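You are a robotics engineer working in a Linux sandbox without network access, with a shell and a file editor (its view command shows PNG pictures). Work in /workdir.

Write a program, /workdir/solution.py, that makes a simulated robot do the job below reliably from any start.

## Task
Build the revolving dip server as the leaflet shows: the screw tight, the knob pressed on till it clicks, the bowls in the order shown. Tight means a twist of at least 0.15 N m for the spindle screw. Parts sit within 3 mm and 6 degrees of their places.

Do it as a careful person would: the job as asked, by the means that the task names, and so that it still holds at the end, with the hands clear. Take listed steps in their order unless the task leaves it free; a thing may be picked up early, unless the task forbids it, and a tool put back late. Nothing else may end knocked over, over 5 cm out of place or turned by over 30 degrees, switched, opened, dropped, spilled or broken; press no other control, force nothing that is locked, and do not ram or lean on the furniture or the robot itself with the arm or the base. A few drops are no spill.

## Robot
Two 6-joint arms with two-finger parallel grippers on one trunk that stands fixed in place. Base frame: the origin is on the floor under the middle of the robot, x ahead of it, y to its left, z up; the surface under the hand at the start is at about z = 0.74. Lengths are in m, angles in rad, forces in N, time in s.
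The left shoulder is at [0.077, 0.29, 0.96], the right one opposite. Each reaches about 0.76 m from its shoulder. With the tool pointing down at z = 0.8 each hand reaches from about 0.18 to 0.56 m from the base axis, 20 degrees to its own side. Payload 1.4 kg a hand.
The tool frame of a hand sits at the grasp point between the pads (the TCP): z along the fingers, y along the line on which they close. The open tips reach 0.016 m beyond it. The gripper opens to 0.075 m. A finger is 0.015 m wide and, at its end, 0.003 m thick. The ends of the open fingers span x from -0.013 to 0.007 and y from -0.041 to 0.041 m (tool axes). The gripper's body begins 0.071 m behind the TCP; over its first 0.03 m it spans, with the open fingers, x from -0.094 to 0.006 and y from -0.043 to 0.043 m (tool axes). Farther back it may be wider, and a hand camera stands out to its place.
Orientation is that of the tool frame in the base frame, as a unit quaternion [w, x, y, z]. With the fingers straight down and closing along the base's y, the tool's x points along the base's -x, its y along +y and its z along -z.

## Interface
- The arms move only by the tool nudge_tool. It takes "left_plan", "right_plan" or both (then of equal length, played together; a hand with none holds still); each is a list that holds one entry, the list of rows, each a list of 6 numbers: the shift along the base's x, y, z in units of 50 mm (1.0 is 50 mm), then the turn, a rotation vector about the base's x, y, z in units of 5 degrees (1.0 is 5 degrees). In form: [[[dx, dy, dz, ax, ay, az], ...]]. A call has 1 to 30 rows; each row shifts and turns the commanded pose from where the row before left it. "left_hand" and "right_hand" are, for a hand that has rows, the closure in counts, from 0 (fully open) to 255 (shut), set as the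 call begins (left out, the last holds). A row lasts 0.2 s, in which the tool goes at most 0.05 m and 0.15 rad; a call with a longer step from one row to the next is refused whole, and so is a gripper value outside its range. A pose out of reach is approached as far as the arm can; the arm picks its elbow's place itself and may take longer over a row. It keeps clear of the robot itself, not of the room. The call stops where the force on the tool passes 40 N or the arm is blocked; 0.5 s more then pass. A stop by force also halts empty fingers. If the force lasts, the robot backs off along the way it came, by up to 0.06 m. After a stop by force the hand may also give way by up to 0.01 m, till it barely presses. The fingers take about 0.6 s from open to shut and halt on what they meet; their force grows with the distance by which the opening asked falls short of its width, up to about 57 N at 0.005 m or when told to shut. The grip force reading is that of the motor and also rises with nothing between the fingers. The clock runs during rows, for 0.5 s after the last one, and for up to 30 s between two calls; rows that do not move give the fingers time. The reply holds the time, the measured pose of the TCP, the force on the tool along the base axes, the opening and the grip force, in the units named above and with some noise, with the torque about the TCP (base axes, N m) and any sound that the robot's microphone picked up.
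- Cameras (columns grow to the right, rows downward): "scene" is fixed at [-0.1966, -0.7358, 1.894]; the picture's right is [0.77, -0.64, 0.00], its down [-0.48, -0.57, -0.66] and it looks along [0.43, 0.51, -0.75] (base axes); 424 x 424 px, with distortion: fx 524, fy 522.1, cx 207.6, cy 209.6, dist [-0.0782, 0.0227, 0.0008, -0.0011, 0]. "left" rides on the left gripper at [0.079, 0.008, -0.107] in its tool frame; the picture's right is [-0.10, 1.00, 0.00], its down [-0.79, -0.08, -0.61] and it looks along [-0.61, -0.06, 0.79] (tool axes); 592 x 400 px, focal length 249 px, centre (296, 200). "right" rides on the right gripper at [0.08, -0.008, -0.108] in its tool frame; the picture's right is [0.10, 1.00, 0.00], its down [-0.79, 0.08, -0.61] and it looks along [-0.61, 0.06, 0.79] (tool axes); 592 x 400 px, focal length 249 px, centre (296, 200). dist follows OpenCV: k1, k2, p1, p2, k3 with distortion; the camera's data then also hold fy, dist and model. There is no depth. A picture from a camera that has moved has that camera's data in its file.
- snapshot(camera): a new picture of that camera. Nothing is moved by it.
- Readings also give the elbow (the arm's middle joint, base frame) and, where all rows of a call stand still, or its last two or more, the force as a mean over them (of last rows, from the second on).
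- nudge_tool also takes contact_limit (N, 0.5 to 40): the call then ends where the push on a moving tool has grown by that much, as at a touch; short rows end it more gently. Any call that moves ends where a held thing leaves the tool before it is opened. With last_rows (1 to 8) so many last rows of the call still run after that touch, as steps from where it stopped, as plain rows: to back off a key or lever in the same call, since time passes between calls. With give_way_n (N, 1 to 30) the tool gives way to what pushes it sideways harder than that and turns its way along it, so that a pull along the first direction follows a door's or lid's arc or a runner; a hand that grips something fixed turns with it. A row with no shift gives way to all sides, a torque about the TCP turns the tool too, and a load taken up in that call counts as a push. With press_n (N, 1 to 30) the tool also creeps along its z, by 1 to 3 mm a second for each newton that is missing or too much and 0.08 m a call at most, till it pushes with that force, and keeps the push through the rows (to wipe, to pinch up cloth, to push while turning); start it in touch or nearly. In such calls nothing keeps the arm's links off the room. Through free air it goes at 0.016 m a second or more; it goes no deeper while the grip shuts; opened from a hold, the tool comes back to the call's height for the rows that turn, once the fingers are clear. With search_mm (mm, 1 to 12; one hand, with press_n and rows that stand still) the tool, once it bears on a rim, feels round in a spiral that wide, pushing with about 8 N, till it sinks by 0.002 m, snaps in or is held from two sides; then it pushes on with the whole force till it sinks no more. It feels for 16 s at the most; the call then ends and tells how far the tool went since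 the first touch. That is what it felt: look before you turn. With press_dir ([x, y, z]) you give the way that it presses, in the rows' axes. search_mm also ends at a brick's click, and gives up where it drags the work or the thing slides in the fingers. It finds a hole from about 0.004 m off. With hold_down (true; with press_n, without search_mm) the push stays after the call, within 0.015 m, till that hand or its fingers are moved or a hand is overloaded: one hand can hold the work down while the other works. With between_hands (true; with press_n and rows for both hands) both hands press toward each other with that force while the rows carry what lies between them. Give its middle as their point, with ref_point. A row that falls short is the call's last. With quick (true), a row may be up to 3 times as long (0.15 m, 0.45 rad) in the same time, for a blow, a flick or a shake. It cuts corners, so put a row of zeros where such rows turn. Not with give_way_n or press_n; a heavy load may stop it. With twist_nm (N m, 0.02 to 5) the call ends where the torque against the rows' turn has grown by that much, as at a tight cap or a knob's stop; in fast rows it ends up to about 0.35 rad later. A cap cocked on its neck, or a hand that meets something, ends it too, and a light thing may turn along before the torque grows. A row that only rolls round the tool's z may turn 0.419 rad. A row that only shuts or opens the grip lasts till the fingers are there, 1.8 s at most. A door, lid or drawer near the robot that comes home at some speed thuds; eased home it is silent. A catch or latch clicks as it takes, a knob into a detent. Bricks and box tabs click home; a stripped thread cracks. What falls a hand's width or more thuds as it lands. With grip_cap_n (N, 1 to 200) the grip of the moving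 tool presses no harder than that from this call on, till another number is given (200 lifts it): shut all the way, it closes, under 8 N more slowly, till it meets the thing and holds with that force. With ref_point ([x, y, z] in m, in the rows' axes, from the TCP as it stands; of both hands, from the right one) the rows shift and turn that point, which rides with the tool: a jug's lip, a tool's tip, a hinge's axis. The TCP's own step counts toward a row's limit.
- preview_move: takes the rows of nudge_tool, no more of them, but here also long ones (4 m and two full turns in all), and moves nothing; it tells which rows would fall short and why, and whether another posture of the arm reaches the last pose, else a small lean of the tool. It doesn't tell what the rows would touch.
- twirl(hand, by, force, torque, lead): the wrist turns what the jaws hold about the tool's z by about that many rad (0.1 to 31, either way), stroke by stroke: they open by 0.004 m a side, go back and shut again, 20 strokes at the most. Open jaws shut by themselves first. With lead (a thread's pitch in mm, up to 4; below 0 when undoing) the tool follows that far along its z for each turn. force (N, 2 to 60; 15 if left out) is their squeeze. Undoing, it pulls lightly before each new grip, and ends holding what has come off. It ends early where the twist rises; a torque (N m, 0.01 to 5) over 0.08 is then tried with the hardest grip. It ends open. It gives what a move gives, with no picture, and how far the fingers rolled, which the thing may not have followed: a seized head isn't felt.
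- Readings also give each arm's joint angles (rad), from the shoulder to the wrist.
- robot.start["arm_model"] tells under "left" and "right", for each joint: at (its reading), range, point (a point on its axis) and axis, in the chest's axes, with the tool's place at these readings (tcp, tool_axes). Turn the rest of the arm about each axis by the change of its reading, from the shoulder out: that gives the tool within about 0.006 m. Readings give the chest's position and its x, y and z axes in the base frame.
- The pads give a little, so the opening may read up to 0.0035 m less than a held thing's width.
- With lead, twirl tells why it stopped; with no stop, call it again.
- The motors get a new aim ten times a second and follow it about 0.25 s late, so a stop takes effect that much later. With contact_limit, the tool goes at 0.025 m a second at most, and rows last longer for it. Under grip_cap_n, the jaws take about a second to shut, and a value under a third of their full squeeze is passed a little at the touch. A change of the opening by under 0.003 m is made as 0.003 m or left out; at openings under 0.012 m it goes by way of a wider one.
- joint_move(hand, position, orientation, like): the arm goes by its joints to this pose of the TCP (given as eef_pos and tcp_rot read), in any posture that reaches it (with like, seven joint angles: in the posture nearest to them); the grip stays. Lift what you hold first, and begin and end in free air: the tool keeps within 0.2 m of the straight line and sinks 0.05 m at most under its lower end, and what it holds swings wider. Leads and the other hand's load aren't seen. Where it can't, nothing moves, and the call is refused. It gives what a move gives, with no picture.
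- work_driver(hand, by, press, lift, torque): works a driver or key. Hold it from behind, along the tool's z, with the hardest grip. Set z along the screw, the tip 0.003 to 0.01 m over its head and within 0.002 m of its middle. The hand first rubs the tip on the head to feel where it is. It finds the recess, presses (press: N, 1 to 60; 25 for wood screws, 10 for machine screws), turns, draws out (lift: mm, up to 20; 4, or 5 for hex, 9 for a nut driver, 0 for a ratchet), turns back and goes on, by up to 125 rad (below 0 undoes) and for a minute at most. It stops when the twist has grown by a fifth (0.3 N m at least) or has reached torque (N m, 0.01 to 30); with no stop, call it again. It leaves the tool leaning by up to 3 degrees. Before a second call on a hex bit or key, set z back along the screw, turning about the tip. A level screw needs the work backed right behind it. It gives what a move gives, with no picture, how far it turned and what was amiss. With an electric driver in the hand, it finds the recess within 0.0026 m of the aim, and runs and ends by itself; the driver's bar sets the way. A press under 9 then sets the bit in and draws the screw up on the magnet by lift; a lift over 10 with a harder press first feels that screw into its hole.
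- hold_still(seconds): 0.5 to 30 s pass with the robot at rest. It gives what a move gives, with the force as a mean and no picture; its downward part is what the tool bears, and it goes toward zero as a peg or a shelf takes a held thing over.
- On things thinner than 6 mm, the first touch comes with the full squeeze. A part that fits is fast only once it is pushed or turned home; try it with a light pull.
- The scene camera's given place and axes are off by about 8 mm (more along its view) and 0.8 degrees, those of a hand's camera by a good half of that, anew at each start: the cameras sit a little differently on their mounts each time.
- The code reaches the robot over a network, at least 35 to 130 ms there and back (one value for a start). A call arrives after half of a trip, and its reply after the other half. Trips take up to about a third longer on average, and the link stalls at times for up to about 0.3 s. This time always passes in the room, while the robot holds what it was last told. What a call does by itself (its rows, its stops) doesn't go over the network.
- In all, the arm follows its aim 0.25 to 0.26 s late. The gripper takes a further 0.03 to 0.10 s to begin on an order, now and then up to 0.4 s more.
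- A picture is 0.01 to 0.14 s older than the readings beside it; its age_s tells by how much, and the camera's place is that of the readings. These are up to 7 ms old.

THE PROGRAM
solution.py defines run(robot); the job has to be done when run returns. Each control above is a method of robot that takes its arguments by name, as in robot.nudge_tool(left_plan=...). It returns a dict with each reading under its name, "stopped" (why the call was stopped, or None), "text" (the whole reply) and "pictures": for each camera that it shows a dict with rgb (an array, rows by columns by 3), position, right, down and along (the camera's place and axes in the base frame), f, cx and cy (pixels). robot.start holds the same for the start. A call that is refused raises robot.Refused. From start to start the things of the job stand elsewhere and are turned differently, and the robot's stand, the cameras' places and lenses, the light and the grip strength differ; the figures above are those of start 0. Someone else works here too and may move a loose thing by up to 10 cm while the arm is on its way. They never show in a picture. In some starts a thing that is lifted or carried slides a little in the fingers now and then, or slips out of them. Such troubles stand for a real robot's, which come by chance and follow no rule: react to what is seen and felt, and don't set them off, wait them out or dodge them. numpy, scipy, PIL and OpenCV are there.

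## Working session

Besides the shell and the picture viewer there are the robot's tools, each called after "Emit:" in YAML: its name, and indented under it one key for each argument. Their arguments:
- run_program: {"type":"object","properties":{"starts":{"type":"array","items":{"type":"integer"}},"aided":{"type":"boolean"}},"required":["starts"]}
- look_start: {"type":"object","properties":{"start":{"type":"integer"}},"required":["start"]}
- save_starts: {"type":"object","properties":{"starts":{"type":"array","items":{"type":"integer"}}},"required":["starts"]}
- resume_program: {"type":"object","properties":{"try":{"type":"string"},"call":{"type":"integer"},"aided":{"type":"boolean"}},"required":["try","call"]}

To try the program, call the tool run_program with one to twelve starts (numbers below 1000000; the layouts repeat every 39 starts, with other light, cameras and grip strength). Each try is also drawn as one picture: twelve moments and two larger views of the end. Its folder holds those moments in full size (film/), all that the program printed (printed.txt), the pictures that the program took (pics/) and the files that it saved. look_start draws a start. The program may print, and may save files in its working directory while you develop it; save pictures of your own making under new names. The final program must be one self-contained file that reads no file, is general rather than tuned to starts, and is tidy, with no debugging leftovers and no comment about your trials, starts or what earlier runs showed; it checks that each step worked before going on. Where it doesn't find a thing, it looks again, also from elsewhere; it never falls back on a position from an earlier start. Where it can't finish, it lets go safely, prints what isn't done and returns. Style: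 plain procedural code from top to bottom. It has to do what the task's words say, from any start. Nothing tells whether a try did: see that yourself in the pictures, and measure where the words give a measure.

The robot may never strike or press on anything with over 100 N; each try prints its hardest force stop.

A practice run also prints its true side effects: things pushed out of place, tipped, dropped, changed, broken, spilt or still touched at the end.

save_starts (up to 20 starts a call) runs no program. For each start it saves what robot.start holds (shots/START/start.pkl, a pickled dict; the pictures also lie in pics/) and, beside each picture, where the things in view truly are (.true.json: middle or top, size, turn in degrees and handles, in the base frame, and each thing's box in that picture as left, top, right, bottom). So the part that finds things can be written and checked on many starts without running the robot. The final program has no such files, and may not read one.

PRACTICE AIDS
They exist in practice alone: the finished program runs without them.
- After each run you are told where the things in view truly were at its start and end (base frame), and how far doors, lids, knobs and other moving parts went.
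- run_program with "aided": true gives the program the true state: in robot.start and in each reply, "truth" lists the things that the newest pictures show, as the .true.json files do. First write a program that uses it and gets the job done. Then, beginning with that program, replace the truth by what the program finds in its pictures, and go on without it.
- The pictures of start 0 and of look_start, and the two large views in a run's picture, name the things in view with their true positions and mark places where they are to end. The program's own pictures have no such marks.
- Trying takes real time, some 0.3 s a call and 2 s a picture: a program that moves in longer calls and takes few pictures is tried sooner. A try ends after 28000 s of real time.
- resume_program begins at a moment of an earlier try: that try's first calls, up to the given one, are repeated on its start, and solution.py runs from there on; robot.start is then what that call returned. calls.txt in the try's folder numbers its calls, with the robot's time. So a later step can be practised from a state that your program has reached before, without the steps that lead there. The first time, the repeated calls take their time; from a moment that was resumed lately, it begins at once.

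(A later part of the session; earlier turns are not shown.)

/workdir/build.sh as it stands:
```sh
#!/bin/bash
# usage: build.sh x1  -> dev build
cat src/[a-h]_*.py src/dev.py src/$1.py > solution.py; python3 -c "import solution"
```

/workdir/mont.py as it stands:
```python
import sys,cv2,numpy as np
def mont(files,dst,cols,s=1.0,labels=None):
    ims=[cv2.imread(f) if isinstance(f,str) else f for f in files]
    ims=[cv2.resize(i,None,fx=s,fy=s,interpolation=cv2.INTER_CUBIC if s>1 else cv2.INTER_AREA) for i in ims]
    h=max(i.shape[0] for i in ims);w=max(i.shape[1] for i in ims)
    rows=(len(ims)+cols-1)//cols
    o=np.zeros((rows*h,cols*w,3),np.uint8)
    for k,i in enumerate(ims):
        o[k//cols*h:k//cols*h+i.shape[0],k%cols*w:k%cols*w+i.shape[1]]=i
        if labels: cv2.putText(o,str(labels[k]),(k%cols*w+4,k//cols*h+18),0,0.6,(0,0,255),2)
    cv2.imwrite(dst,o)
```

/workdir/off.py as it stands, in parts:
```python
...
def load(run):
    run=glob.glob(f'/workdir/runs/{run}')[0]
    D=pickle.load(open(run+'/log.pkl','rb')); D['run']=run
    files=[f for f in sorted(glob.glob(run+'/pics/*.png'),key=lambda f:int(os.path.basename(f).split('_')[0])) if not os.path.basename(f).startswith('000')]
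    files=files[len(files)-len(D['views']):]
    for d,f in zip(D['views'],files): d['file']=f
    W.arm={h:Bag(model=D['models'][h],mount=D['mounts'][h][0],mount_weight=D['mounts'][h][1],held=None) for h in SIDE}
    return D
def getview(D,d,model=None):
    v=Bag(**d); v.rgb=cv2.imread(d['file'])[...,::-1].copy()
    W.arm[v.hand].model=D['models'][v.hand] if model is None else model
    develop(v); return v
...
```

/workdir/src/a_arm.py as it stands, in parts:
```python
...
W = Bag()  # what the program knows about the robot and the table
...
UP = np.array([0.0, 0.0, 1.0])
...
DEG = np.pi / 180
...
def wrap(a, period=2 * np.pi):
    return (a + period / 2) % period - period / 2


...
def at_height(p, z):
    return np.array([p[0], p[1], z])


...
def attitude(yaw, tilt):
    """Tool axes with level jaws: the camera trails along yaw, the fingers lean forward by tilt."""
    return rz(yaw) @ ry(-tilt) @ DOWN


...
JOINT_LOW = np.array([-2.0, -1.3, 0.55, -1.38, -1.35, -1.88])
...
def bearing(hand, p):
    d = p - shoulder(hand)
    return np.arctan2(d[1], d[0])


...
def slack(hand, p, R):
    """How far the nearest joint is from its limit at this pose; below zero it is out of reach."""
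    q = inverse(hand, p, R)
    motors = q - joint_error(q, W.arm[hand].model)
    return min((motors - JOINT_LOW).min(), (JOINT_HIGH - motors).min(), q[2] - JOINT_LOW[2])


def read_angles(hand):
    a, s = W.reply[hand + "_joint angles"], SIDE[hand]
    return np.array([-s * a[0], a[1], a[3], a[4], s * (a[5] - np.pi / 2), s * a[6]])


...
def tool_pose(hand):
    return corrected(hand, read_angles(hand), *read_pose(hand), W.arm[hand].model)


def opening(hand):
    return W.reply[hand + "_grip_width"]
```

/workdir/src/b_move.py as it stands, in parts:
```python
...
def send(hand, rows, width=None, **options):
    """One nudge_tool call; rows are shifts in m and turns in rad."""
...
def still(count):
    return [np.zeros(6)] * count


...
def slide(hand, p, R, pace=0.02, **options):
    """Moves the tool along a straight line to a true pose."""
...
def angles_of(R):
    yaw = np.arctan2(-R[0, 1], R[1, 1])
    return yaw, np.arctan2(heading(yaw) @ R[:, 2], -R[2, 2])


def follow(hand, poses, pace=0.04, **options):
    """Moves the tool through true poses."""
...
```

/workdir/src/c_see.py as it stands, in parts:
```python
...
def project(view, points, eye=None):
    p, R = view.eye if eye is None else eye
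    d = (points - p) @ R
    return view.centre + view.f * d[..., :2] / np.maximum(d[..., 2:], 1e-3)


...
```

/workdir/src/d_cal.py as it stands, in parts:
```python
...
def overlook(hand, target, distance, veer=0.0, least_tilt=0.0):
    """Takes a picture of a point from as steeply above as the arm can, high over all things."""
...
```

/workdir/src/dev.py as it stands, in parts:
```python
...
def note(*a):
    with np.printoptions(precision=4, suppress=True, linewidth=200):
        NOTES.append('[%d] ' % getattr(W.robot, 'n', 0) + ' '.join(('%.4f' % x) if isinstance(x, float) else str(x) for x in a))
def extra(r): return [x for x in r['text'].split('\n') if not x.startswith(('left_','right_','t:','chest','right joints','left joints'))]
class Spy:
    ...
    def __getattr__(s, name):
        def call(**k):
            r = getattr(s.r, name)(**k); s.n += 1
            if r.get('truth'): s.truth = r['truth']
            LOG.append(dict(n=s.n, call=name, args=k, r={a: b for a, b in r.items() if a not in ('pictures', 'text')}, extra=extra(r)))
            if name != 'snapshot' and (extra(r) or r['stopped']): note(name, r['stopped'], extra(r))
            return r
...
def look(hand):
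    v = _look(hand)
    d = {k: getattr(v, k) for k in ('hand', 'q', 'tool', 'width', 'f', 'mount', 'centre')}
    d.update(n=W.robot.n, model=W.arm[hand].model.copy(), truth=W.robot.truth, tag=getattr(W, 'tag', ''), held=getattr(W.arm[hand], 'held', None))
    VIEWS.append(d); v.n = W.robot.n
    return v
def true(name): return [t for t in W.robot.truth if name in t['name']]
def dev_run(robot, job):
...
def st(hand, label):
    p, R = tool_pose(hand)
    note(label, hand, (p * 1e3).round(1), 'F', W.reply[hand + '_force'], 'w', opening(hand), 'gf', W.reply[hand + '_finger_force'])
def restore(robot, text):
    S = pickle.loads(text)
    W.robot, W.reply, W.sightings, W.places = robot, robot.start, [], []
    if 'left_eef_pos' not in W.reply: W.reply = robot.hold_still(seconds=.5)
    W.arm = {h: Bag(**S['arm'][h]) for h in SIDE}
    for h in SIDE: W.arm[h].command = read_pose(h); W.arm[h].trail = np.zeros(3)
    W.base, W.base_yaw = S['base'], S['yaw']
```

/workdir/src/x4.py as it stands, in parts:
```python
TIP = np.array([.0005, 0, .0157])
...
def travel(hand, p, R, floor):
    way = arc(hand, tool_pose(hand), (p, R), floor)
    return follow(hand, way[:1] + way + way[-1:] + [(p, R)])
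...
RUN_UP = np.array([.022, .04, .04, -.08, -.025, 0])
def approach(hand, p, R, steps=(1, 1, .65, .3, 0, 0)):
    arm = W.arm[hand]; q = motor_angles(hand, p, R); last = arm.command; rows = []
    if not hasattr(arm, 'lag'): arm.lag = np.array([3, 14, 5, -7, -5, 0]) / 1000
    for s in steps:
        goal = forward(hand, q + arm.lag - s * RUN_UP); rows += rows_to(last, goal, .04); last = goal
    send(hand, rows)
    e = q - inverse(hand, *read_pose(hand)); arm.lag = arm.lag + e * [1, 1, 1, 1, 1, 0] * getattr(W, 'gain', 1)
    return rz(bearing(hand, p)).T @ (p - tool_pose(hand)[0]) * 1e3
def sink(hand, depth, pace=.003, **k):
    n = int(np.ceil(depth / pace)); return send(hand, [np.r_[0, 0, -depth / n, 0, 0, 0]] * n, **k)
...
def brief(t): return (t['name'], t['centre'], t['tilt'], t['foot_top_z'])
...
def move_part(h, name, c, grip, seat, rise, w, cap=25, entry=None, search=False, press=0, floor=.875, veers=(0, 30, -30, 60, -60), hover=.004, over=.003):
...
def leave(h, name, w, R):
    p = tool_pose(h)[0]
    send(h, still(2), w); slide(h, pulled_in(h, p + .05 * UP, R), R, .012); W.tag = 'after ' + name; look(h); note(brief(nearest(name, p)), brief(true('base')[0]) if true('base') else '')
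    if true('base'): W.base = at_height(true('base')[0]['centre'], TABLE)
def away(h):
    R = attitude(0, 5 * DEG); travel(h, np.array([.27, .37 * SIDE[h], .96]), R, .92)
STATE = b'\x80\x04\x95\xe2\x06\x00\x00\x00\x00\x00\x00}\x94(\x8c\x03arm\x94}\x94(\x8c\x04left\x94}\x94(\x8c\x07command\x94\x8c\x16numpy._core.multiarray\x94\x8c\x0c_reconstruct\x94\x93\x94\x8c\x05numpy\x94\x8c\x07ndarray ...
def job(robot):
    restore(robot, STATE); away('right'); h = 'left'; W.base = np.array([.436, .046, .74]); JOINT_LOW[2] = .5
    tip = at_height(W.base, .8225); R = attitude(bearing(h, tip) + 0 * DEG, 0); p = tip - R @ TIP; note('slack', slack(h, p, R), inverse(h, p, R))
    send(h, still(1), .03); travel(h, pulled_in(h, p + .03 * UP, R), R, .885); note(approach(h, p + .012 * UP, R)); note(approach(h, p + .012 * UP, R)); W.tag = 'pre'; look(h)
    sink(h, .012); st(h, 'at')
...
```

Emit:
resume_program:
  try: "012_start22"
  call: 408
  aided: true

```text
start 22: the program ran to its end; ended at 878 s after 23 calls; force stops 0; side effects: none; picture: runs/013_start22/film.png
truly, at the start (base frame, m): server base middle [0.436, 0.046, 0.772], turned -74.0 degrees; ball glide middle [0.372, 0.389, 0.759], turned 95.0 degrees; ball glide middle [0.336, 0.387, 0.759], turned -89.0 degrees; ball glide middle [0.337, 0.329, 0.759], turned -89.0 degrees; ball glide middle [0.347, 0.281, 0.759], turned -168.0 degrees; ball glide middle [0.336, 0.244, 0.759], turned -5.0 degrees; ball glide middle [0.395, 0.213, 0.759], turned -89.0 degrees; spindle bush middle [0.331, -0.185, 0.772], turned 38.0 degrees; server top middle [0.554, 0.383, 0.765], turned 84.0 degrees; stepped washer middle [0.307, -0.271, 0.759], turned -82.0 degrees; walnut dip bowl middle [0.476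, -0.283, 0.764], turned -82.0 degrees; cherry dip bowl middle [0.482, -0.386, 0.764], turned 54.0 degrees; purpleheart dip bowl middle [0.513, -0.153, 0.764], turned -18.0 degrees; oak dip bowl middle [0.352, -0.42, 0.764], turned -78.0 degrees; padauk dip bowl middle [0.56, -0.271, 0.764], turned -82.0 degrees; spindle screw middle [0.317, -0.34, 0.762], turned -82.0 degrees
truly, at the end (base frame, m): server base middle [0.437, 0.045, 0.772], turned -74.0 degrees; server top middle [0.437, 0.045, 0.791], turned 3.0 degrees; stepped washer middle [0.437, 0.045, 0.81], turned -76.0 degrees; walnut dip bowl middle [0.475, -0.283, 0.764], turned -82.0 degrees; cherry dip bowl middle [0.482, -0.387, 0.764], turned 55.0 degrees; purpleheart dip bowl middle [0.512, -0.154, 0.764], turned -18.0 degrees; oak dip bowl middle [0.352, -0.421, 0.764], turned -78.0 degrees; padauk dip bowl middle [0.559, -0.271, 0.764], turned -82.0 degrees; spindle screw middle [0.437, 0.045, 0.816], turned -139.0 degrees; dome knob middle [0.432, -0.183, 0.77], turned 138.0 degrees; blue tee hex key middle [0.395, -0.341, 0.797], turned -82.0 degrees; first server parts board middle [0.475, 0.332, 0.744], turned -89.0 degrees; second server parts board middle [0.435, -0.284, 0.764], turned -82.0 degrees; leaflet middle [0.781, -0.021, 0.873], turned -95.0 degrees
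```

```bash
cd /workdir; cut -c1-420 runs/013*/notes.txt; tail -1 runs/013*/calls.txt
```

```text
[1] slack 0.1009 [-0.5941  1.035   0.8418  1.2648 -0.      0.    ]
[4] [0.5428 1.2225 4.2103]
[5] [-0.4725 -0.1003 -2.6861]
[8] at left [438.1  44.4 840.7] F [-1.1, -0.4, 0.7] w 0.0304 gf 0.0000
[9] twirl None ['fingers rolled: 1.798', 'strokes: 5']
[9] twirled left [435.   45.5 837.1] F [0.9, -1.0, 0.2] w 0.0750 gf 0.0000
[9] 597.3000 [0.02, 0.04, 0.0] [-0.686   0.798   1.285   1.047  -0.0158 -1.585 ]
[11] [('spindle screw', [0.436, 0.046, 0.816], 0, [0.803, 0.829], -137.0), ('server base', [0.436, 0.046, 0.772], 0, [0.74, 0.804], -74.0)]
[12] twirl None ['fingers rolled: 0.471', 'strokes: 3']
[12] twirled left [433.8  44.3 820.9] F [0.9, -0.6, 0.7] w 0.0750 gf 0.1000
[12] 667.4000 [0.03, -0.01, 0.01] [-0.684   0.826   1.3     1.004  -0.0318 -1.531 ]
[14] [('spindle screw', [0.436, 0.046, 0.816], 0, [0.803, 0.829], -138.0), ('server base', [0.436, 0.046, 0.772], 0, [0.74, 0.804], -74.0)]
[15] twirl None ['fingers rolled: 0.087', 'strokes: 3']
[15] twirled left [434.8  45.9 814.4] F [-0.4, 1.0, 0.7] w 0.0750 gf 0.2000
[15] 737.8000 [0.01, -0.01, -0.01] [-0.674   0.74    1.485   0.89   -0.0248 -2.053 ]
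[17] [('spindle screw', [0.437, 0.046, 0.816], 0, [0.803, 0.829], -138.0), ('server base', [0.437, 0.046, 0.772], 0, [0.74, 0.804], -74.0)]
[18] twirl the grip shut on nothing ['fingers rolled: 0.035', 'strokes: 2', 'stopped: the grip shut on nothing']
[18] twirled left [435.2  49.7 824.2] F [-1.2, 0.0, 3.1] w 0.0314 gf 15.2000
[18] 812.2000 [-0.02, 0.03, -0.02] [-0.668   0.719   1.48    0.892  -0.0318 -1.909 ]
[20] [('spindle screw', [0.437, 0.045, 0.816], 0, [0.803, 0.829], -139.0), ('server base', [0.437, 0.045, 0.772], 0, [0.74, 0.804], -74.0)]
[21] twirl None ['fingers rolled: 0.122', 'strokes: 3']
[21] twirled left [438.4  47.5 813.5] F [1.0, -0.7, 0.1] w 0.0746 gf 0.0000
[21] 877.5000 [0.03, 0.04, 0.06] [-0.665   0.752   1.466   0.885  -0.0348 -1.955 ]
[23] [('spindle screw', [0.437, 0.045, 0.816], 0, [0.803, 0.829], -139.0), ('server base', [0.437, 0.045, 0.772], 0, [0.74, 0.804], -74.0)]
[23] real time 434.1235
431 878.4 s snapshot
```

View /workdir/runs/013_start22/film.png

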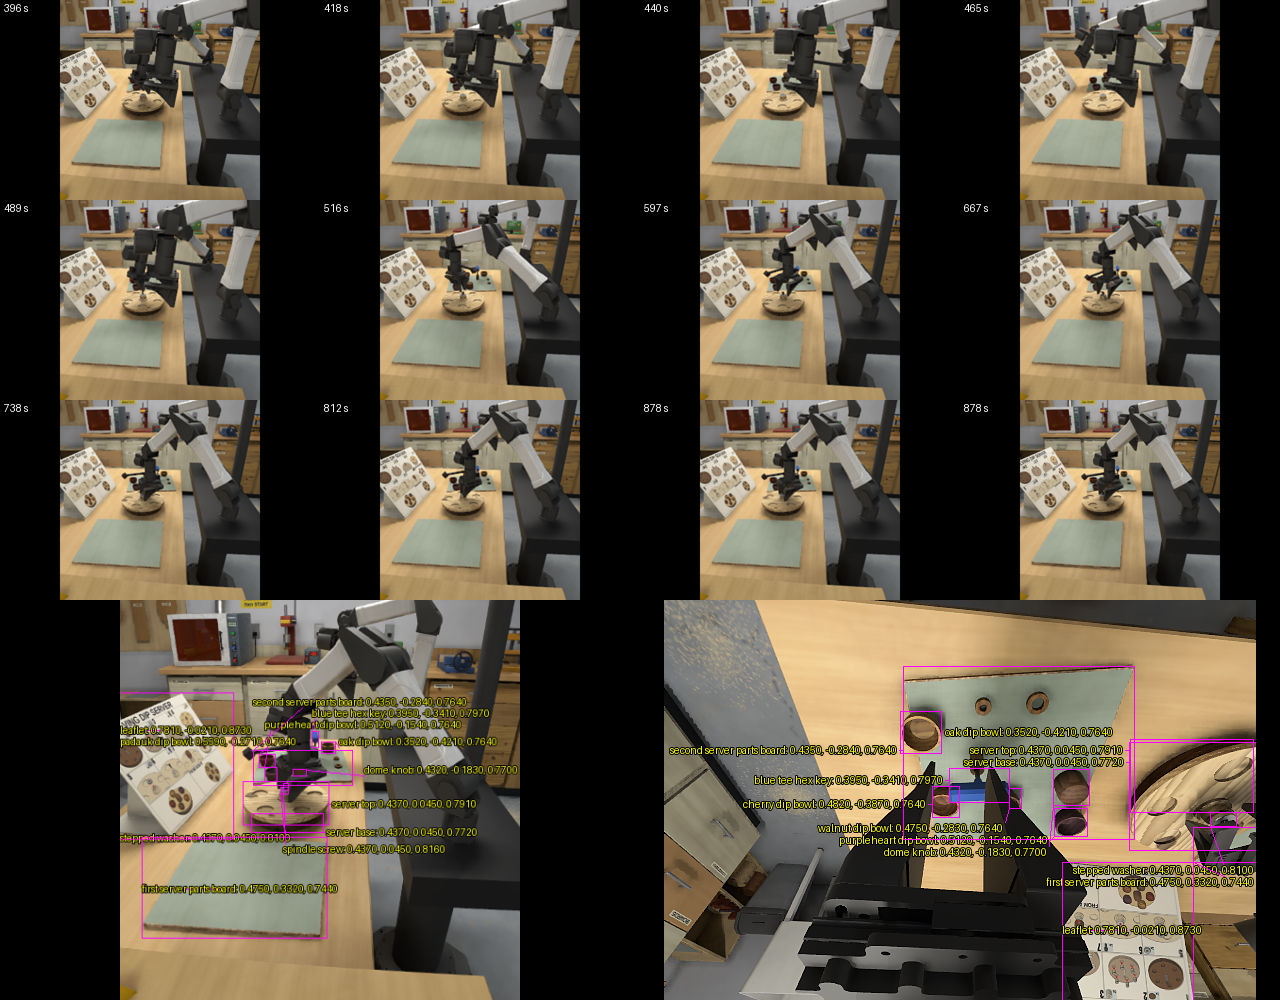

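```bash
cd /workdir && python3 - <<'E'
import pickle
S=pickle.load(open('shots/22/start.pkl','rb'))
for j in S['arm_model']['left']['joints'] if isinstance(S['arm_model']['left'],dict) and 'joints' in S['arm_model']['left'] else [S['arm_model']['left']]: print(j)
E
```

```text
{'at': [0.54646, 0.27821, 0.00017, 1.45438, 1.40674, 1.56521, 0.54245], 'range': [[-2.58309, 3.01942], [-1.53589, 2.05949], [0.0, 0.0], [0.03491, 3.05433], [-1.53589, 1.53589], [0.03491, 3.10669], [-2.05949, 2.05949]], 'point': [[0.06, 0.3, -0.0409], [0.0771, 0.2896, 0.0], [0.0771, 0.2896, 0.0], [0.139, 0.2519, 0.2538], [0.3539, 0.1213, 0.2736], [0.3878, 0.1007, 0.1997], [0.354, 0.121, 0.1643]], 'axis': [[0.0, 0.0, -1.0], [0.5196, 0.8544, 0.0], [0.0, 0.0, 0.0], [0.5196, 0.8544, 0.0], [0.5196, 0.8544, 0.0], [0.8544, -0.5196, 0.0024], [0.0008, 0.0059, 1.0]], 'slides': [False, False, False, False, False, False, False], 'tcp': [0.3099, 0.1204, 0.0334], 'tool_axes': [[-1.0, 0.0039, 0.0008], [0.0038, 1.0, -0.0059], [-0.0008, -0.0059, -1.0]]}
```

```bash
cd /workdir
cat src/xlib.py src/state22.py > src/x4.py; cat >> src/x4.py <<'E'
def job(robot):
    restore(robot, STATE); away('right'); h = 'left'; W.base = np.array([.436, .046, .74]); JOINT_LOW[2] = .6
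    tip = at_height(W.base, .8175); b = bearing(h, tip)
    def pose(v, dz=0):
        R = attitude(b + v * DEG, 14 * DEG); return tip + dz * UP - R @ TIP, R
    V = np.linspace(90, -90, 25); note([round(slack(h, *pose(v)), 2) for v in V[::4]])
    send(h, still(1), .028); travel(h, *pose(90, .035), .885); W.gain = .7; note(approach(h, *pose(90, .014))); note(approach(h, *pose(90, .014)))
    for k in range(16):
        W.tag = 'pre'; look(h); note([brief(t) + (t['yaw'],) for t in true('screw') + true('base')])
        tip = at_height(true('screw')[0]['centre'], .817)
        e = approach(h, *pose(90, .010)); sink(h, .010 - e[2] / 1000); st(h, 'at')
        send(h, still(1), 0, grip_cap_n=30); st(h, 'shut')
        follow(h, [pose(v, -.002) for v in V], twist_nm=.3); st(h, 'turned'); note(W.reply['t'], W.reply[h + '_wrist_torque'], read_angles(h))
        stopped = W.reply['stopped']; v0 = wrap(angles_of(tool_pose(h)[1])[0] - b) / DEG
        send(h, still(1), .028)
        follow(h, [pose(v0, .02)] + [pose(v, .02) for v in V[::-1] if v > v0])
        if stopped and k > 5: break
    W.tag = 'pre'; look(h); note([brief(t) + (t['yaw'],) for t in true('screw') + true('base')])
def run(robot): dev_run(robot, job)
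E
./build.sh x4
```

```text
(no output)
```

Emit:
resume_program:
  try: "012_start22"
  call: 408
  aided: true

```text
start 22: the program ran to its end; ended at 926 s after 147 calls; force stops 1, the hardest at 40 N; side effects: none; picture: runs/014_start22/film.png
truly, at the start (base frame, m): server base middle [0.436, 0.046, 0.772], turned -74.0 degrees; ball glide middle [0.372, 0.389, 0.759], turned 95.0 degrees; ball glide middle [0.336, 0.387, 0.759], turned -89.0 degrees; ball glide middle [0.337, 0.329, 0.759], turned -89.0 degrees; ball glide middle [0.347, 0.281, 0.759], turned -168.0 degrees; ball glide middle [0.336, 0.244, 0.759], turned -5.0 degrees; ball glide middle [0.395, 0.213, 0.759], turned -89.0 degrees; spindle bush middle [0.331, -0.185, 0.772], turned 38.0 degrees; server top middle [0.554, 0.383, 0.765], turned 84.0 degrees; stepped washer middle [0.307, -0.271, 0.759], turned -82.0 degrees; walnut dip bowl middle [0.476, -0.283, 0.764], turned -82.0 degrees; cherry dip bowl middle [0.482, -0.386, 0.764], turned 54.0 degrees; purpleheart dip bowl middle [0.513, -0.153, 0.764], turned -18.0 degrees; oak dip bowl middle [0.352, -0.42, 0.764], turned -78.0 degrees; padauk dip bowl middle [0.56, -0.271, 0.764], turned -82.0 degrees; spindle screw middle [0.317, -0.34, 0.762], turned -82.0 degrees
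truly, at the end (base frame, m): server base middle [0.437, 0.045, 0.772], turned -75.0 degrees; server top middle [0.437, 0.046, 0.791], turned 38.0 degrees; stepped washer middle [0.437, 0.046, 0.81], turned -142.0 degrees; walnut dip bowl middle [0.475, -0.283, 0.764], turned -82.0 degrees; cherry dip bowl middle [0.482, -0.387, 0.764], turned 55.0 degrees; purpleheart dip bowl middle [0.512, -0.154, 0.764], turned -18.0 degrees; oak dip bowl middle [0.352, -0.421, 0.764], turned -78.0 degrees; padauk dip bowl middle [0.559, -0.271, 0.764], turned -82.0 degrees; spindle screw middle [0.437, 0.045, 0.809], turned 140.0 degrees; dome knob middle [0.432, -0.183, 0.77], turned 138.0 degrees; blue tee hex key middle [0.395, -0.341, 0.797], turned -82.0 degrees; second server parts board middle [0.435, -0.284, 0.764], turned -82.0 degrees; first server parts board middle [0.475, 0.332, 0.744], turned -89.0 degrees; leaflet middle [0.781, -0.021, 0.873], turned -95.0 degrees
```

```bash
cd /workdir; cut -c1-230 runs/014*/notes.txt | sed -e "s/'spindle screw', //; s/'server base', //" | grep -v " at left"; tail -1 runs/014*/calls.txt
```

```text
[1] [np.float64(0.29), np.float64(0.45), np.float64(0.56), np.float64(0.6), np.float64(0.56), np.float64(0.45), np.float64(0.28)]
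[4] [-0.1562  1.1028  2.2392]
[5] [-0.8447  0.6577  0.8538]
[7] [([0.436, 0.046, 0.816], 0, [0.803, 0.829], -38.0), ([0.436, 0.046, 0.772], 0, [0.74, 0.804], -74.0)]
[10] shut left [433.1  42.1 833.7] F [-1.0, 0.3, 3.7] w 0.0119 gf 22.6000
[12] turned left [436.9  49.3 834. ] F [-1.2, 0.4, 1.0] w 0.0119 gf 28.2000
[12] 532.8000 [0.08, 0.04, 0.07] [-0.599   0.824   1.232   1.098  -0.2218 -1.587 ]
[17] [([0.436, 0.046, 0.816], 0, [0.803, 0.829], 143.0), ([0.436, 0.046, 0.772], 0, [0.74, 0.804], -74.0)]
[20] shut left [433.6  42.9 833.7] F [-1.7, 1.3, 3.5] w 0.0119 gf 23.2000
[22] turned left [436.2  48.3 833.5] F [0.4, 0.9, 3.8] w 0.0118 gf 28.0000
[22] 562.2000 [0.08, 0.08, 0.02] [-0.599   0.826   1.23    1.1    -0.2288 -1.588 ]
[27] [([0.436, 0.046, 0.815], 0, [0.802, 0.828], -36.0), ([0.436, 0.046, 0.772], 0, [0.74, 0.804], -74.0)]
[30] shut left [434.1  43.4 833.5] F [-2.8, 2.7, 2.1] w 0.0119 gf 23.3000
[32] turned left [436.8  48.8 834. ] F [2.0, -1.6, 2.8] w 0.0119 gf 27.6000
[32] 591.6000 [-0.02, -0.07, 0.06] [-0.597   0.829   1.223   1.105  -0.2338 -1.59  ]
[37] [([0.436, 0.046, 0.814], 0, [0.801, 0.827], 145.0), ([0.436, 0.046, 0.772], 0, [0.74, 0.804], -74.0)]
[40] shut left [433.3  42.1 833.9] F [-1.1, 0.7, 2.8] w 0.0119 gf 22.9000
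[42] turned left [436.6  48.5 833.7] F [-3.1, 2.1, 0.6] w 0.0119 gf 28.2000
[42] 620.3000 [0.02, 0.0, 0.05] [-0.599   0.831   1.22    1.11   -0.2288 -1.59  ]
[47] [([0.437, 0.046, 0.814], 0, [0.801, 0.827], -34.0), ([0.437, 0.046, 0.772], 0, [0.74, 0.804], -74.0)]
[50] shut left [434.4  43.8 833.8] F [0.2, -1.1, 2.8] w 0.0119 gf 23.8000
[52] turned left [436.3  48.2 833.8] F [-3.6, 1.5, 0.2] w 0.0118 gf 27.3000
[52] 650.3000 [0.06, -0.01, 0.05] [-0.595   0.827   1.227   1.103  -0.2388 -1.592 ]
[57] [([0.437, 0.046, 0.813], 0, [0.8, 0.826], 149.0), ([0.437, 0.046, 0.772], 0, [0.74, 0.804], -74.0)]
[60] shut left [433.9  43.5 833.6] F [-4.3, 2.2, 1.8] w 0.0119 gf 22.6000
[62] turned left [436.3  48.2 833.8] F [-1.9, 0.8, -0.4] w 0.0119 gf 28.7000
[62] 679.6000 [0.09, -0.03, 0.0] [-0.595   0.831   1.22    1.11   -0.2408 -1.597 ]
[67] [([0.437, 0.046, 0.813], 0, [0.8, 0.826], -28.0), ([0.437, 0.046, 0.772], 0, [0.74, 0.804], -74.0)]
[70] shut left [434.1  43.7 833.6] F [-2.8, 1.7, 0.9] w 0.0119 gf 23.1000
[72] turned left [436.4  48.2 833.9] F [-2.0, 0.6, 0.0] w 0.0118 gf 28.4000
[72] 709.0000 [0.08, -0.03, 0.08] [-0.595   0.838   1.208   1.122  -0.2408 -1.593 ]
[77] [([0.436, 0.046, 0.812], 0, [0.799, 0.825], 153.0), ([0.436, 0.046, 0.772], 0, [0.74, 0.804], -74.0)]
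[80] shut left [433.9  42.8 833.7] F [-1.2, 0.2, 2.4] w 0.0119 gf 28.4000
[82] turned left [436.7  48.4 833.9] F [-0.4, 0.9, 0.2] w 0.0118 gf 27.5000
[82] 740.1000 [0.01, -0.06, 0.01] [-0.595   0.836   1.21    1.121  -0.2378 -1.59  ]
[87] [([0.436, 0.046, 0.811], 0, [0.798, 0.824], -25.0), ([0.436, 0.046, 0.772], 0, [0.74, 0.804], -74.0)]
[90] nudge_tool stopped in row 1 (left hand): the force on the tool passed its limit at 40 N (the readings are from after the stop); the commanded pose is now the measured one ['stops so far: 1, the hardest at 40 N', 'stopped in r
[90] shut left [433.6  42.4 834.5] F [0.4, 0.5, -0.1] w 0.0228 gf 0.0000
[91] nudge_tool None ['stops so far: 1, the hardest at 40 N']
[92] nudge_tool None ['stops so far: 1, the hardest at 40 N']
[92] turned left [437.5  48.9 833.7] F [-1.6, 0.5, 0.6] w 0.0258 gf 0.1000
[92] 768.7000 [0.06, -0.02, -0.01] [-0.595   0.817   1.243   1.086  -0.2338 -1.6   ]
[93] nudge_tool None ['stops so far: 1, the hardest at 40 N']
[94] nudge_tool None ['stops so far: 1, the hardest at 40 N']
[95] nudge_tool None ['stops so far: 1, the hardest at 40 N']
[96] nudge_tool None ['stops so far: 1, the hardest at 40 N']
[97] [([0.437, 0.046, 0.811], 0, [0.798, 0.824], -25.0), ([0.437, 0.046, 0.772], 0, [0.74, 0.804], -74.0)]
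[98] nudge_tool None ['stops so far: 1, the hardest at 40 N']
[99] nudge_tool None ['stops so far: 1, the hardest at 40 N']
[100] nudge_tool None ['stops so far: 1, the hardest at 40 N']
[100] shut left [436.2  45.8 833.9] F [3.0, -1.6, 4.3] w 0.0119 gf 23.1000
[101] nudge_tool None ['stops so far: 1, the hardest at 40 N']
[102] nudge_tool None ['stops so far: 1, the hardest at 40 N']
[102] turned left [435.7  46.9 833.7] F [-2.1, 0.2, 1.6] w 0.0118 gf 28.3000
[102] 798.1000 [0.02, 0.05, 0.03] [-0.595   0.822   1.234   1.094  -0.2458 -1.59  ]
[103] nudge_tool None ['stops so far: 1, the hardest at 40 N']
[104] nudge_tool None ['stops so far: 1, the hardest at 40 N']
[105] nudge_tool None ['stops so far: 1, the hardest at 40 N']
[106] nudge_tool None ['stops so far: 1, the hardest at 40 N']
[107] [([0.437, 0.046, 0.811], 0, [0.798, 0.824], 156.0), ([0.437, 0.046, 0.772], 0, [0.74, 0.804], -75.0)]
[108] nudge_tool None ['stops so far: 1, the hardest at 40 N']
[109] nudge_tool None ['stops so far: 1, the hardest at 40 N']
[110] nudge_tool None ['stops so far: 1, the hardest at 40 N']
[110] shut left [434.9  44.3 833.9] F [1.0, -1.2, 3.5] w 0.0118 gf 27.8000
[111] nudge_tool None ['stops so far: 1, the hardest at 40 N']
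[112] nudge_tool None ['stops so far: 1, the hardest at 40 N']
[112] turned left [436.2  48.2 833.5] F [-5.0, 2.1, -0.3] w 0.0118 gf 28.2000
[112] 827.6000 [0.07, 0.03, 0.08] [-0.595   0.824   1.234   1.098  -0.2428 -1.597 ]
[113] nudge_tool None ['stops so far: 1, the hardest at 40 N']
[114] nudge_tool None ['stops so far: 1, the hardest at 40 N']
[115] nudge_tool None ['stops so far: 1, the hardest at 40 N']
[116] nudge_tool None ['stops so far: 1, the hardest at 40 N']
[117] [([0.437, 0.046, 0.81], 0, [0.797, 0.823], -23.0), ([0.437, 0.046, 0.772], 0, [0.74, 0.804], -75.0)]
[118] nudge_tool None ['stops so far: 1, the hardest at 40 N']
[119] nudge_tool None ['stops so far: 1, the hardest at 40 N']
[120] nudge_tool None ['stops so far: 1, the hardest at 40 N']
[120] shut left [434.8  43.9 833.9] F [2.5, -1.7, 2.2] w 0.0119 gf 23.9000
[121] nudge_tool None ['stops so far: 1, the hardest at 40 N']
[122] nudge_tool None ['stops so far: 1, the hardest at 40 N']
[122] turned left [436.8  49.  833.7] F [-3.2, 0.3, 1.1] w 0.0119 gf 28.4000
[122] 857.2000 [0.02, 0.01, 0.12] [-0.593   0.819   1.241   1.087  -0.2428 -1.581 ]
[123] nudge_tool None ['stops so far: 1, the hardest at 40 N']
[124] nudge_tool None ['stops so far: 1, the hardest at 40 N']
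[125] nudge_tool None ['stops so far: 1, the hardest at 40 N']
[126] nudge_tool None ['stops so far: 1, the hardest at 40 N']
[127] [([0.437, 0.046, 0.809], 0, [0.796, 0.822], 160.0), ([0.437, 0.046, 0.772], 0, [0.74, 0.804], -75.0)]
[128] nudge_tool None ['stops so far: 1, the hardest at 40 N']
[129] nudge_tool None ['stops so far: 1, the hardest at 40 N']
[130] nudge_tool None ['stops so far: 1, the hardest at 40 N']
[130] shut left [435.4  44.  833.9] F [0.7, -1.0, 3.0] w 0.0119 gf 28.2000
[131] nudge_tool None ['stops so far: 1, the hardest at 40 N']
[132] nudge_tool None ['stops so far: 1, the hardest at 40 N']
[132] turned left [437.3  49.  833.7] F [-4.1, 0.3, 0.8] w 0.0118 gf 27.1000
[132] 887.2000 [-0.03, -0.02, 0.1] [-0.592   0.827   1.225   1.101  -0.2428 -1.583 ]
[133] nudge_tool None ['stops so far: 1, the hardest at 40 N']
[134] nudge_tool None ['stops so far: 1, the hardest at 40 N']
[135] nudge_tool None ['stops so far: 1, the hardest at 40 N']
[136] nudge_tool None ['stops so far: 1, the hardest at 40 N']
[137] [([0.437, 0.045, 0.809], 0, [0.796, 0.822], 141.0), ([0.437, 0.045, 0.772], 0, [0.74, 0.804], -75.0)]
[138] nudge_tool None ['stops so far: 1, the hardest at 40 N']
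[139] nudge_tool None ['stops so far: 1, the hardest at 40 N']
[140] nudge_tool None ['stops so far: 1, the hardest at 40 N']
[140] shut left [434.7  42.5 833.8] F [0.5, -1.1, 2.7] w 0.0118 gf 24.3000
[141] nudge_tool None ['stops so far: 1, the hardest at 40 N']
[142] nudge_tool stopped in row 8 (left hand): the held thing left the tool; the commanded pose is now the measured one ['stops so far: 1, the hardest at 40 N', 'stopped in row 8 (left hand): the held thing left the tool; the comm
[142] turned left [439.6  35.1 835.8] F [0.5, -1.0, -0.2] w 0.0000 gf 11.3000
[142] 914.9000 [-0.03, -0.03, 0.0] [-0.602   0.77    1.328   0.831  -0.1958 -0.791 ]
[143] nudge_tool None ['stops so far: 1, the hardest at 40 N']
[144] nudge_tool None ['stops so far: 1, the hardest at 40 N']
[145] nudge_tool None ['stops so far: 1, the hardest at 40 N']
[146] nudge_tool None ['stops so far: 1, the hardest at 40 N']
[147] [([0.437, 0.045, 0.809], 0, [0.796, 0.822], 140.0), ([0.437, 0.045, 0.772], 0, [0.74, 0.804], -75.0)]
[147] real time 779.8748
555 925.7 s snapshot
```

```bash
cd /workdir
sed -i "s/('left_','right_','t:','chest','right joints','left joints')/('left_','right_','t:','chest','right joints','left joints','stops so far','stopped in row')/" src/dev.py
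sed -i "s/note(name, r\['stopped'\], extra(r))/note(name, str(r['stopped']).replace('; the commanded pose is now the measured one', ''), extra(r))/" src/dev.py
cat src/xlib.py src/state22.py > src/x4.py; cat >> src/x4.py <<'E'
def job(robot):
    restore(robot, STATE); h = 'left'; W.base = np.array([.437, .046, .74]); JOINT_LOW[2] = .6
    tip = at_height(W.base, .819); b = bearing(h, tip)
    def pose(v, dz=0):
        R = attitude(b + v * DEG, 14 * DEG); return tip + dz * UP - R @ TIP, R
    def yaws(): W.tag = 'x'; look(h); return [t['yaw'] for t in true('screw') + true('base')]
    W.gain = .7; approach(h, *pose(60, .014)); approach(h, *pose(60, .014)); note(yaws())
    e = approach(h, *pose(60, .010)); sink(h, .010 - e[2] / 1000); st(h, 'at')
    send(h, still(1), 0, grip_cap_n=200); st(h, 'shut')
    for tw in (.08, .15, .2, .3, .4, .5):
        p, R = tool_pose(h); t0 = W.reply['t']
        send(h, [np.r_[0, 0, 0, 0, 0, -4 * DEG]] * 8, twist_nm=tw, ref_point=[float(v) for v in R @ TIP])
        note(tw, 'turned', wrap(angles_of(tool_pose(h)[1])[0] - angles_of(R)[0]) / DEG, W.reply['t'] - t0, W.reply[h + '_wrist_torque'], W.reply[h + '_force'], opening(h), W.reply[h + '_finger_force'], yaws())
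        if opening(h) < .005: break
    send(h, still(1), .024); p, R = tool_pose(h); slide(h, p + .05 * UP, R); note(yaws()); away(h); JOINT_LOW[2] = .8
    h = 'right'
    R = move_part(h, 'knob', np.array([.432, -.183, .749]), .018, at_height(W.base, .806), .045, .07, cap=57, entry=.824, floor=.86)
    for f in (5, 12, 25):
        send(h, still(10), press_n=f, press_dir=[0, 0, -1]); st(h, 'pressed %d' % f); look(h); note(brief(true('knob')[0]))
    leave(h, 'knob', .07, R)
    for v in (-40, 0, 40): overlook(h, at_height(W.base, .79), .22, v * DEG)
def run(robot): dev_run(robot, job)
E
./build.sh x4; sed -n '532,536p' runs/014*/calls.txt
```

```text
532 864.9 s nudge_tool
533 869.1 s nudge_tool
534 869.9 s nudge_tool
535 870.0 s snapshot
536 871.8 s nudge_tool
```

Emit:
resume_program:
  try: "014_start22"
  call: 534
  aided: true

```text
start 22: the program ran to its end; ended at 960 s after 77 calls; force stops 2, the hardest at 76 N; side effects: none; picture: runs/015_start22/film.png
truly, at the start (base frame, m): server base middle [0.436, 0.046, 0.772], turned -74.0 degrees; ball glide middle [0.372, 0.389, 0.759], turned 95.0 degrees; ball glide middle [0.336, 0.387, 0.759], turned -89.0 degrees; ball glide middle [0.337, 0.329, 0.759], turned -89.0 degrees; ball glide middle [0.347, 0.281, 0.759], turned -168.0 degrees; ball glide middle [0.336, 0.244, 0.759], turned -5.0 degrees; ball glide middle [0.395, 0.213, 0.759], turned -89.0 degrees; spindle bush middle [0.331, -0.185, 0.772], turned 38.0 degrees; server top middle [0.554, 0.383, 0.765], turned 84.0 degrees; stepped washer middle [0.307, -0.271, 0.759], turned -82.0 degrees; walnut dip bowl middle [0.476, -0.283, 0.764], turned -82.0 degrees; cherry dip bowl middle [0.482, -0.386, 0.764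], turned 54.0 degrees; purpleheart dip bowl middle [0.513, -0.153, 0.764], turned -18.0 degrees; oak dip bowl middle [0.352, -0.42, 0.764], turned -78.0 degrees; padauk dip bowl middle [0.56, -0.271, 0.764], turned -82.0 degrees; spindle screw middle [0.317, -0.34, 0.762], turned -82.0 degrees
truly, at the end (base frame, m): server base middle [0.435, 0.047, 0.772], turned -81.0 degrees; server top middle [0.436, 0.047, 0.791], turned 30.0 degrees; stepped washer middle [0.436, 0.047, 0.81], turned -152.0 degrees; walnut dip bowl middle [0.475, -0.283, 0.764], turned -82.0 degrees; cherry dip bowl middle [0.482, -0.387, 0.764], turned 55.0 degrees; purpleheart dip bowl middle [0.512, -0.154, 0.764], turned -18.0 degrees; oak dip bowl middle [0.352, -0.421, 0.764], turned -78.0 degrees; padauk dip bowl middle [0.559, -0.272, 0.764], turned -82.0 degrees; spindle screw middle [0.435, 0.047, 0.809], turned 77.0 degrees; dome knob middle [0.435, 0.047, 0.816], turned 162.0 degrees; first server parts board middle [0.475, 0.332, 0.744], turned -89.0 degrees; second server parts board middle [0.435, -0.284, 0.764], turned -82.0 degrees; leaflet middle [0.781, -0.021, 0.873], turned -95.0 degrees; blue tee hex key middle [0.395, -0.341, 0.797], turned -82.0 degrees; finishing pyramid middle [0.519, 0.707, 0.9], turned 90.0 degrees
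```

```bash
cd /workdir; cut -c1-260 runs/015*/notes.txt; tail -1 runs/015*/calls.txt
```

```text
[4] [160.0, -75.0]
[6] at left [432.9  44.2 835.8] F [-0.5, 0.1, 0.8] w 0.0278 gf 0.0000
[7] shut left [432.6  44.5 835.3] F [-0.5, 2.0, 1.3] w 0.0116 gf 57.1000
[8] nudge_tool stopped in row 3 (left hand): the torque grew by the amount asked []
[10] 0.0800 turned -5.0849 1.2000 [0.03, 0.07, -0.04] [-1.8, 0.3, 0.1] 0.0115 56.9000 [158.0, -75.0]
[11] nudge_tool stopped in row 8 (left hand): the torque grew by the amount asked []
[13] 0.1500 turned -27.2703 3.3000 [-0.01, 0.01, 0.02] [0.8, -0.9, 0.7] 0.0104 56.9000 [143.0, -75.0]
[14] nudge_tool stopped in row 4 (left hand): the torque grew by the amount asked []
[16] 0.2000 turned -10.8300 2.1000 [-0.01, 0.01, -0.02] [0.8, 0.3, -0.4] 0.0104 56.9000 [132.0, -75.0]
[17] nudge_tool stopped in row 7 (left hand): the torque grew by the amount asked []
[19] 0.3000 turned -20.2177 3.6000 [0.02, -0.04, 0.0] [1.2, 0.2, 0.7] 0.0104 56.9000 [112.0, -75.0]
[20] nudge_tool stopped in row 6 (left hand): the torque grew by the amount asked []
[22] 0.4000 turned -18.3528 3.5000 [-0.05, -0.04, 0.03] [-2.1, 1.9, 0.5] 0.0104 57.2000 [95.0, -75.0]
[25] 0.5000 turned -29.6230 3.9000 [0.01, 0.04, 0.4] [-3.1, 1.3, -0.8] 0.0113 56.8000 [77.0, -81.0]
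[29] [77.0, -81.0]
[30] ---- knob tilt 17.5000
[33] [-0.7651  0.1198  1.6695]
[36] [ 0.1693 -0.3477 -0.2266]
[37] grasp error [-0.3711 -0.0623 -0.5614]
[38] shut right [ 427.3 -184.8  781.2] F [-0.8, 0.2, 2.3] w 0.0468 gf 57.2000
[39] lifted right [ 423.6 -186.   808.4] F [-1.6, -1.1, -1.4] w 0.0468 gf 57.5000
[45] [-0.649   0.7229 -0.5973] ('dome knob', [0.438, 0.042, 0.857], 0, [0.835, 0.878])
[48] [-0.4275  0.8092 -0.7051] ('dome knob', [0.438, 0.046, 0.85], 0, [0.828, 0.872])
[51] [ 0.0844 -0.1947 -0.0596] ('dome knob', [0.437, 0.046, 0.85], 0, [0.828, 0.871])
[51] hover right [432.7  45.9 862.8] F [0.5, 0.2, 0.4] w 0.0468 gf 57.1000
[52] entered right [431.8  45.3 848.7] F [-0.4, 0.0, 0.7] w 0.0468 gf 57.0000
[52] depth [ 0.9056  0.6411 10.0999]
[53] lowered right [431.8  46.2 837.7] F [-2.6, -2.1, -0.1] w 0.0468 gf 56.6000
[55] ('dome knob', [0.436, 0.046, 0.824], 0, [0.802, 0.846]) aim [432.6704  45.91   858.7915]
[56] pressed 5 right [431.9  47.1 828. ] F [1.7, 1.0, 5.2] w 0.0468 gf 57.5000
[58] ('dome knob', [0.436, 0.047, 0.816], 0, [0.794, 0.837])
[59] pressed 12 right [431.5  47.2 827.3] F [2.2, 1.7, 10.6] w 0.0468 gf 56.5000
[61] ('dome knob', [0.436, 0.047, 0.815], 0, [0.794, 0.837])
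[62] pressed 25 right [431.4  47.5 825.7] F [-3.2, -2.9, 20.3] w 0.0468 gf 57.0000
[64] ('dome knob', [0.436, 0.047, 0.815], 0, [0.794, 0.837])
[65] nudge_tool stopped in row 1 (right hand): the force on the tool passed its limit at 76 N (the readings are from after the stop) []
[68] ('dome knob', [0.435, 0.047, 0.816], 0, [0.794, 0.837]) ('server base', [0.435, 0.047, 0.772], 0, [0.74, 0.804])
[77] real time 181.5713
611 959.7 s snapshot
```

```bash
cd /workdir
cat > an2.py <<'E'
from off import *
D=load('015_start22')
print([k for k in D['log'][55]['r'] if not k.startswith(('left','right'))])
for e in D['log']:
    if 52<=e['n']<=67 and e['call']!='snapshot':
        r=e['r']; print(e['n'],{k:v for k,v in e['args'].items() if 'plan' not in k},r['t'],r['right_eef_pos'],r['right_force'],r['right_grip_width'],r['right_finger_force'],e['extra'],{k:v for k,v in r.items() if not k.startswith(('left','right','chest','t','stopped'))})
ims=[cv2.imread(d['file'])[:280,100:500] for d in D['views'][-11:]]
mont(ims[:1]+ims[2:3]+ims[4:5]+ims[7:10],'v/a.png',3,1.0)
E
python3 an2.py; cat runs/015_start22/printed.txt | head; ls runs/015_start22
```

```text
['stopped', 't', 'chest position', 'chest axes', 'stops so far', 'truth']
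52 {} 937.0 [0.4339, 0.0385, 0.8458] [-0.4, 0.0, 0.7] 0.0468 57.0 [] {'stops so far': '1, the hardest at 40 N'}
53 {} 938.4 [0.434, 0.0395, 0.8348] [-2.6, -2.1, -0.1] 0.0468 56.6 [] {'stops so far': '1, the hardest at 40 N'}
54 {} 939.2 [0.4338, 0.0396, 0.8336] [0.1, 0.1, 0.5] 0.0468 56.8 [] {'stops so far': '1, the hardest at 40 N'}
56 {'press_n': 5, 'press_dir': [0, 0, -1]} 941.9 [0.4342, 0.0404, 0.825] [1.7, 1.0, 5.2] 0.0468 57.5 [] {'stops so far': '1, the hardest at 40 N'}
57 {} 942.8 [0.4342, 0.0404, 0.8251] [1.5, 0.6, 5.0] 0.0468 56.9 [] {'stops so far': '1, the hardest at 40 N'}
59 {'press_n': 12, 'press_dir': [0, 0, -1]} 945.5 [0.4338, 0.0406, 0.8243] [2.2, 1.7, 10.6] 0.0468 56.5 [] {'stops so far': '1, the hardest at 40 N'}
60 {} 946.3 [0.4338, 0.0406, 0.8243] [2.1, 1.6, 10.6] 0.0468 57.1 [] {'stops so far': '1, the hardest at 40 N'}
62 {'press_n': 25, 'press_dir': [0, 0, -1]} 949.0 [0.4338, 0.0409, 0.8226] [-3.2, -2.9, 20.3] 0.0468 57.0 [] {'stops so far': '1, the hardest at 40 N'}
63 {} 949.8 [0.4338, 0.0409, 0.8226] [-2.7, -2.5, 20.3] 0.0468 56.7 [] {'stops so far': '1, the hardest at 40 N'}
65 {'right_hand': 17} 950.9 [0.44, 0.0452, 0.8045] [1.4, 1.6, 0.7] 0.0697 0.0 [] {'stops so far': '2, the hardest at 76 N'}
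66 {} 952.8 [0.4315, 0.0386, 0.8595] [2.5, 1.6, -0.8] 0.0698 0.1 [] {'stops so far': '2, the hardest at 76 N'}
67 {} 953.6 [0.4317, 0.0383, 0.8594] [0.1, 0.1, -1.2] 0.0698 0.0 [] {'stops so far': '2, the hardest at 76 N'}
calls.txt
film
film.png
log.pkl
notes.txt
pics
printed.txt
solution.py
```

View /workdir/v/a.png

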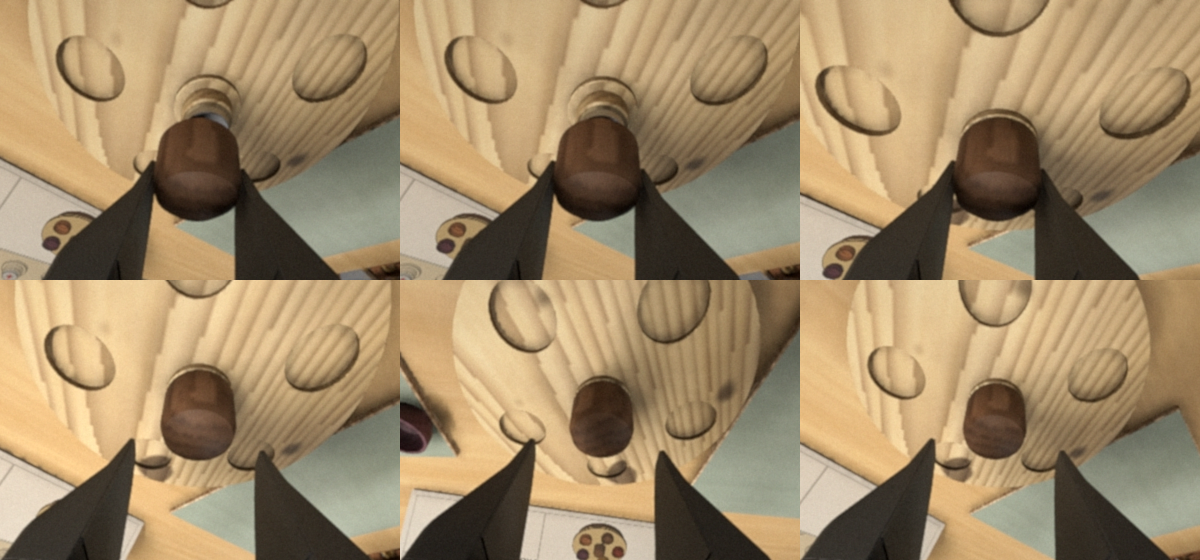

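```bash
cd /workdir
cat > an2.py <<'E'
from off import *
ims=[];lab=[]
def crop(D,d,P,half=45):
    v=getview(D,d); u=project(v,np.array(P)); im=cv2.imread(d['file']); im=cv2.copyMakeBorder(im,60,60,60,60,0)
    x,y=int(u[0])+60,int(u[1])+60
    ims.append(cv2.resize(im[y-half:y+half,x-half:x+half],(400,400),interpolation=cv2.INTER_CUBIC)); lab.append(d['tag']+str(d['n']))
D=load('011_start22')
for d in D['views']:
    if d['tag'] in('after top','after washer'): crop(D,d,[.437,.046,.8])
    if d['tag']=='hover washer' and d['n']<107: crop(D,d,[.437,.046,.81])
D=load('015_start22')
crop(D,D['views'][7],[.436,.046,.81])
crop(D,D['views'][-5],[.436,.046,.81],55)
crop(D,D['views'][-2],[.436,.046,.81])
mont(ims,'v/a.png',3,1.0,lab)
E
python3 an2.py; ls v | head -50
```

```text
a.png
b.png
c.png
left.png
m0.png
m1.png
m2.png
right.png
```

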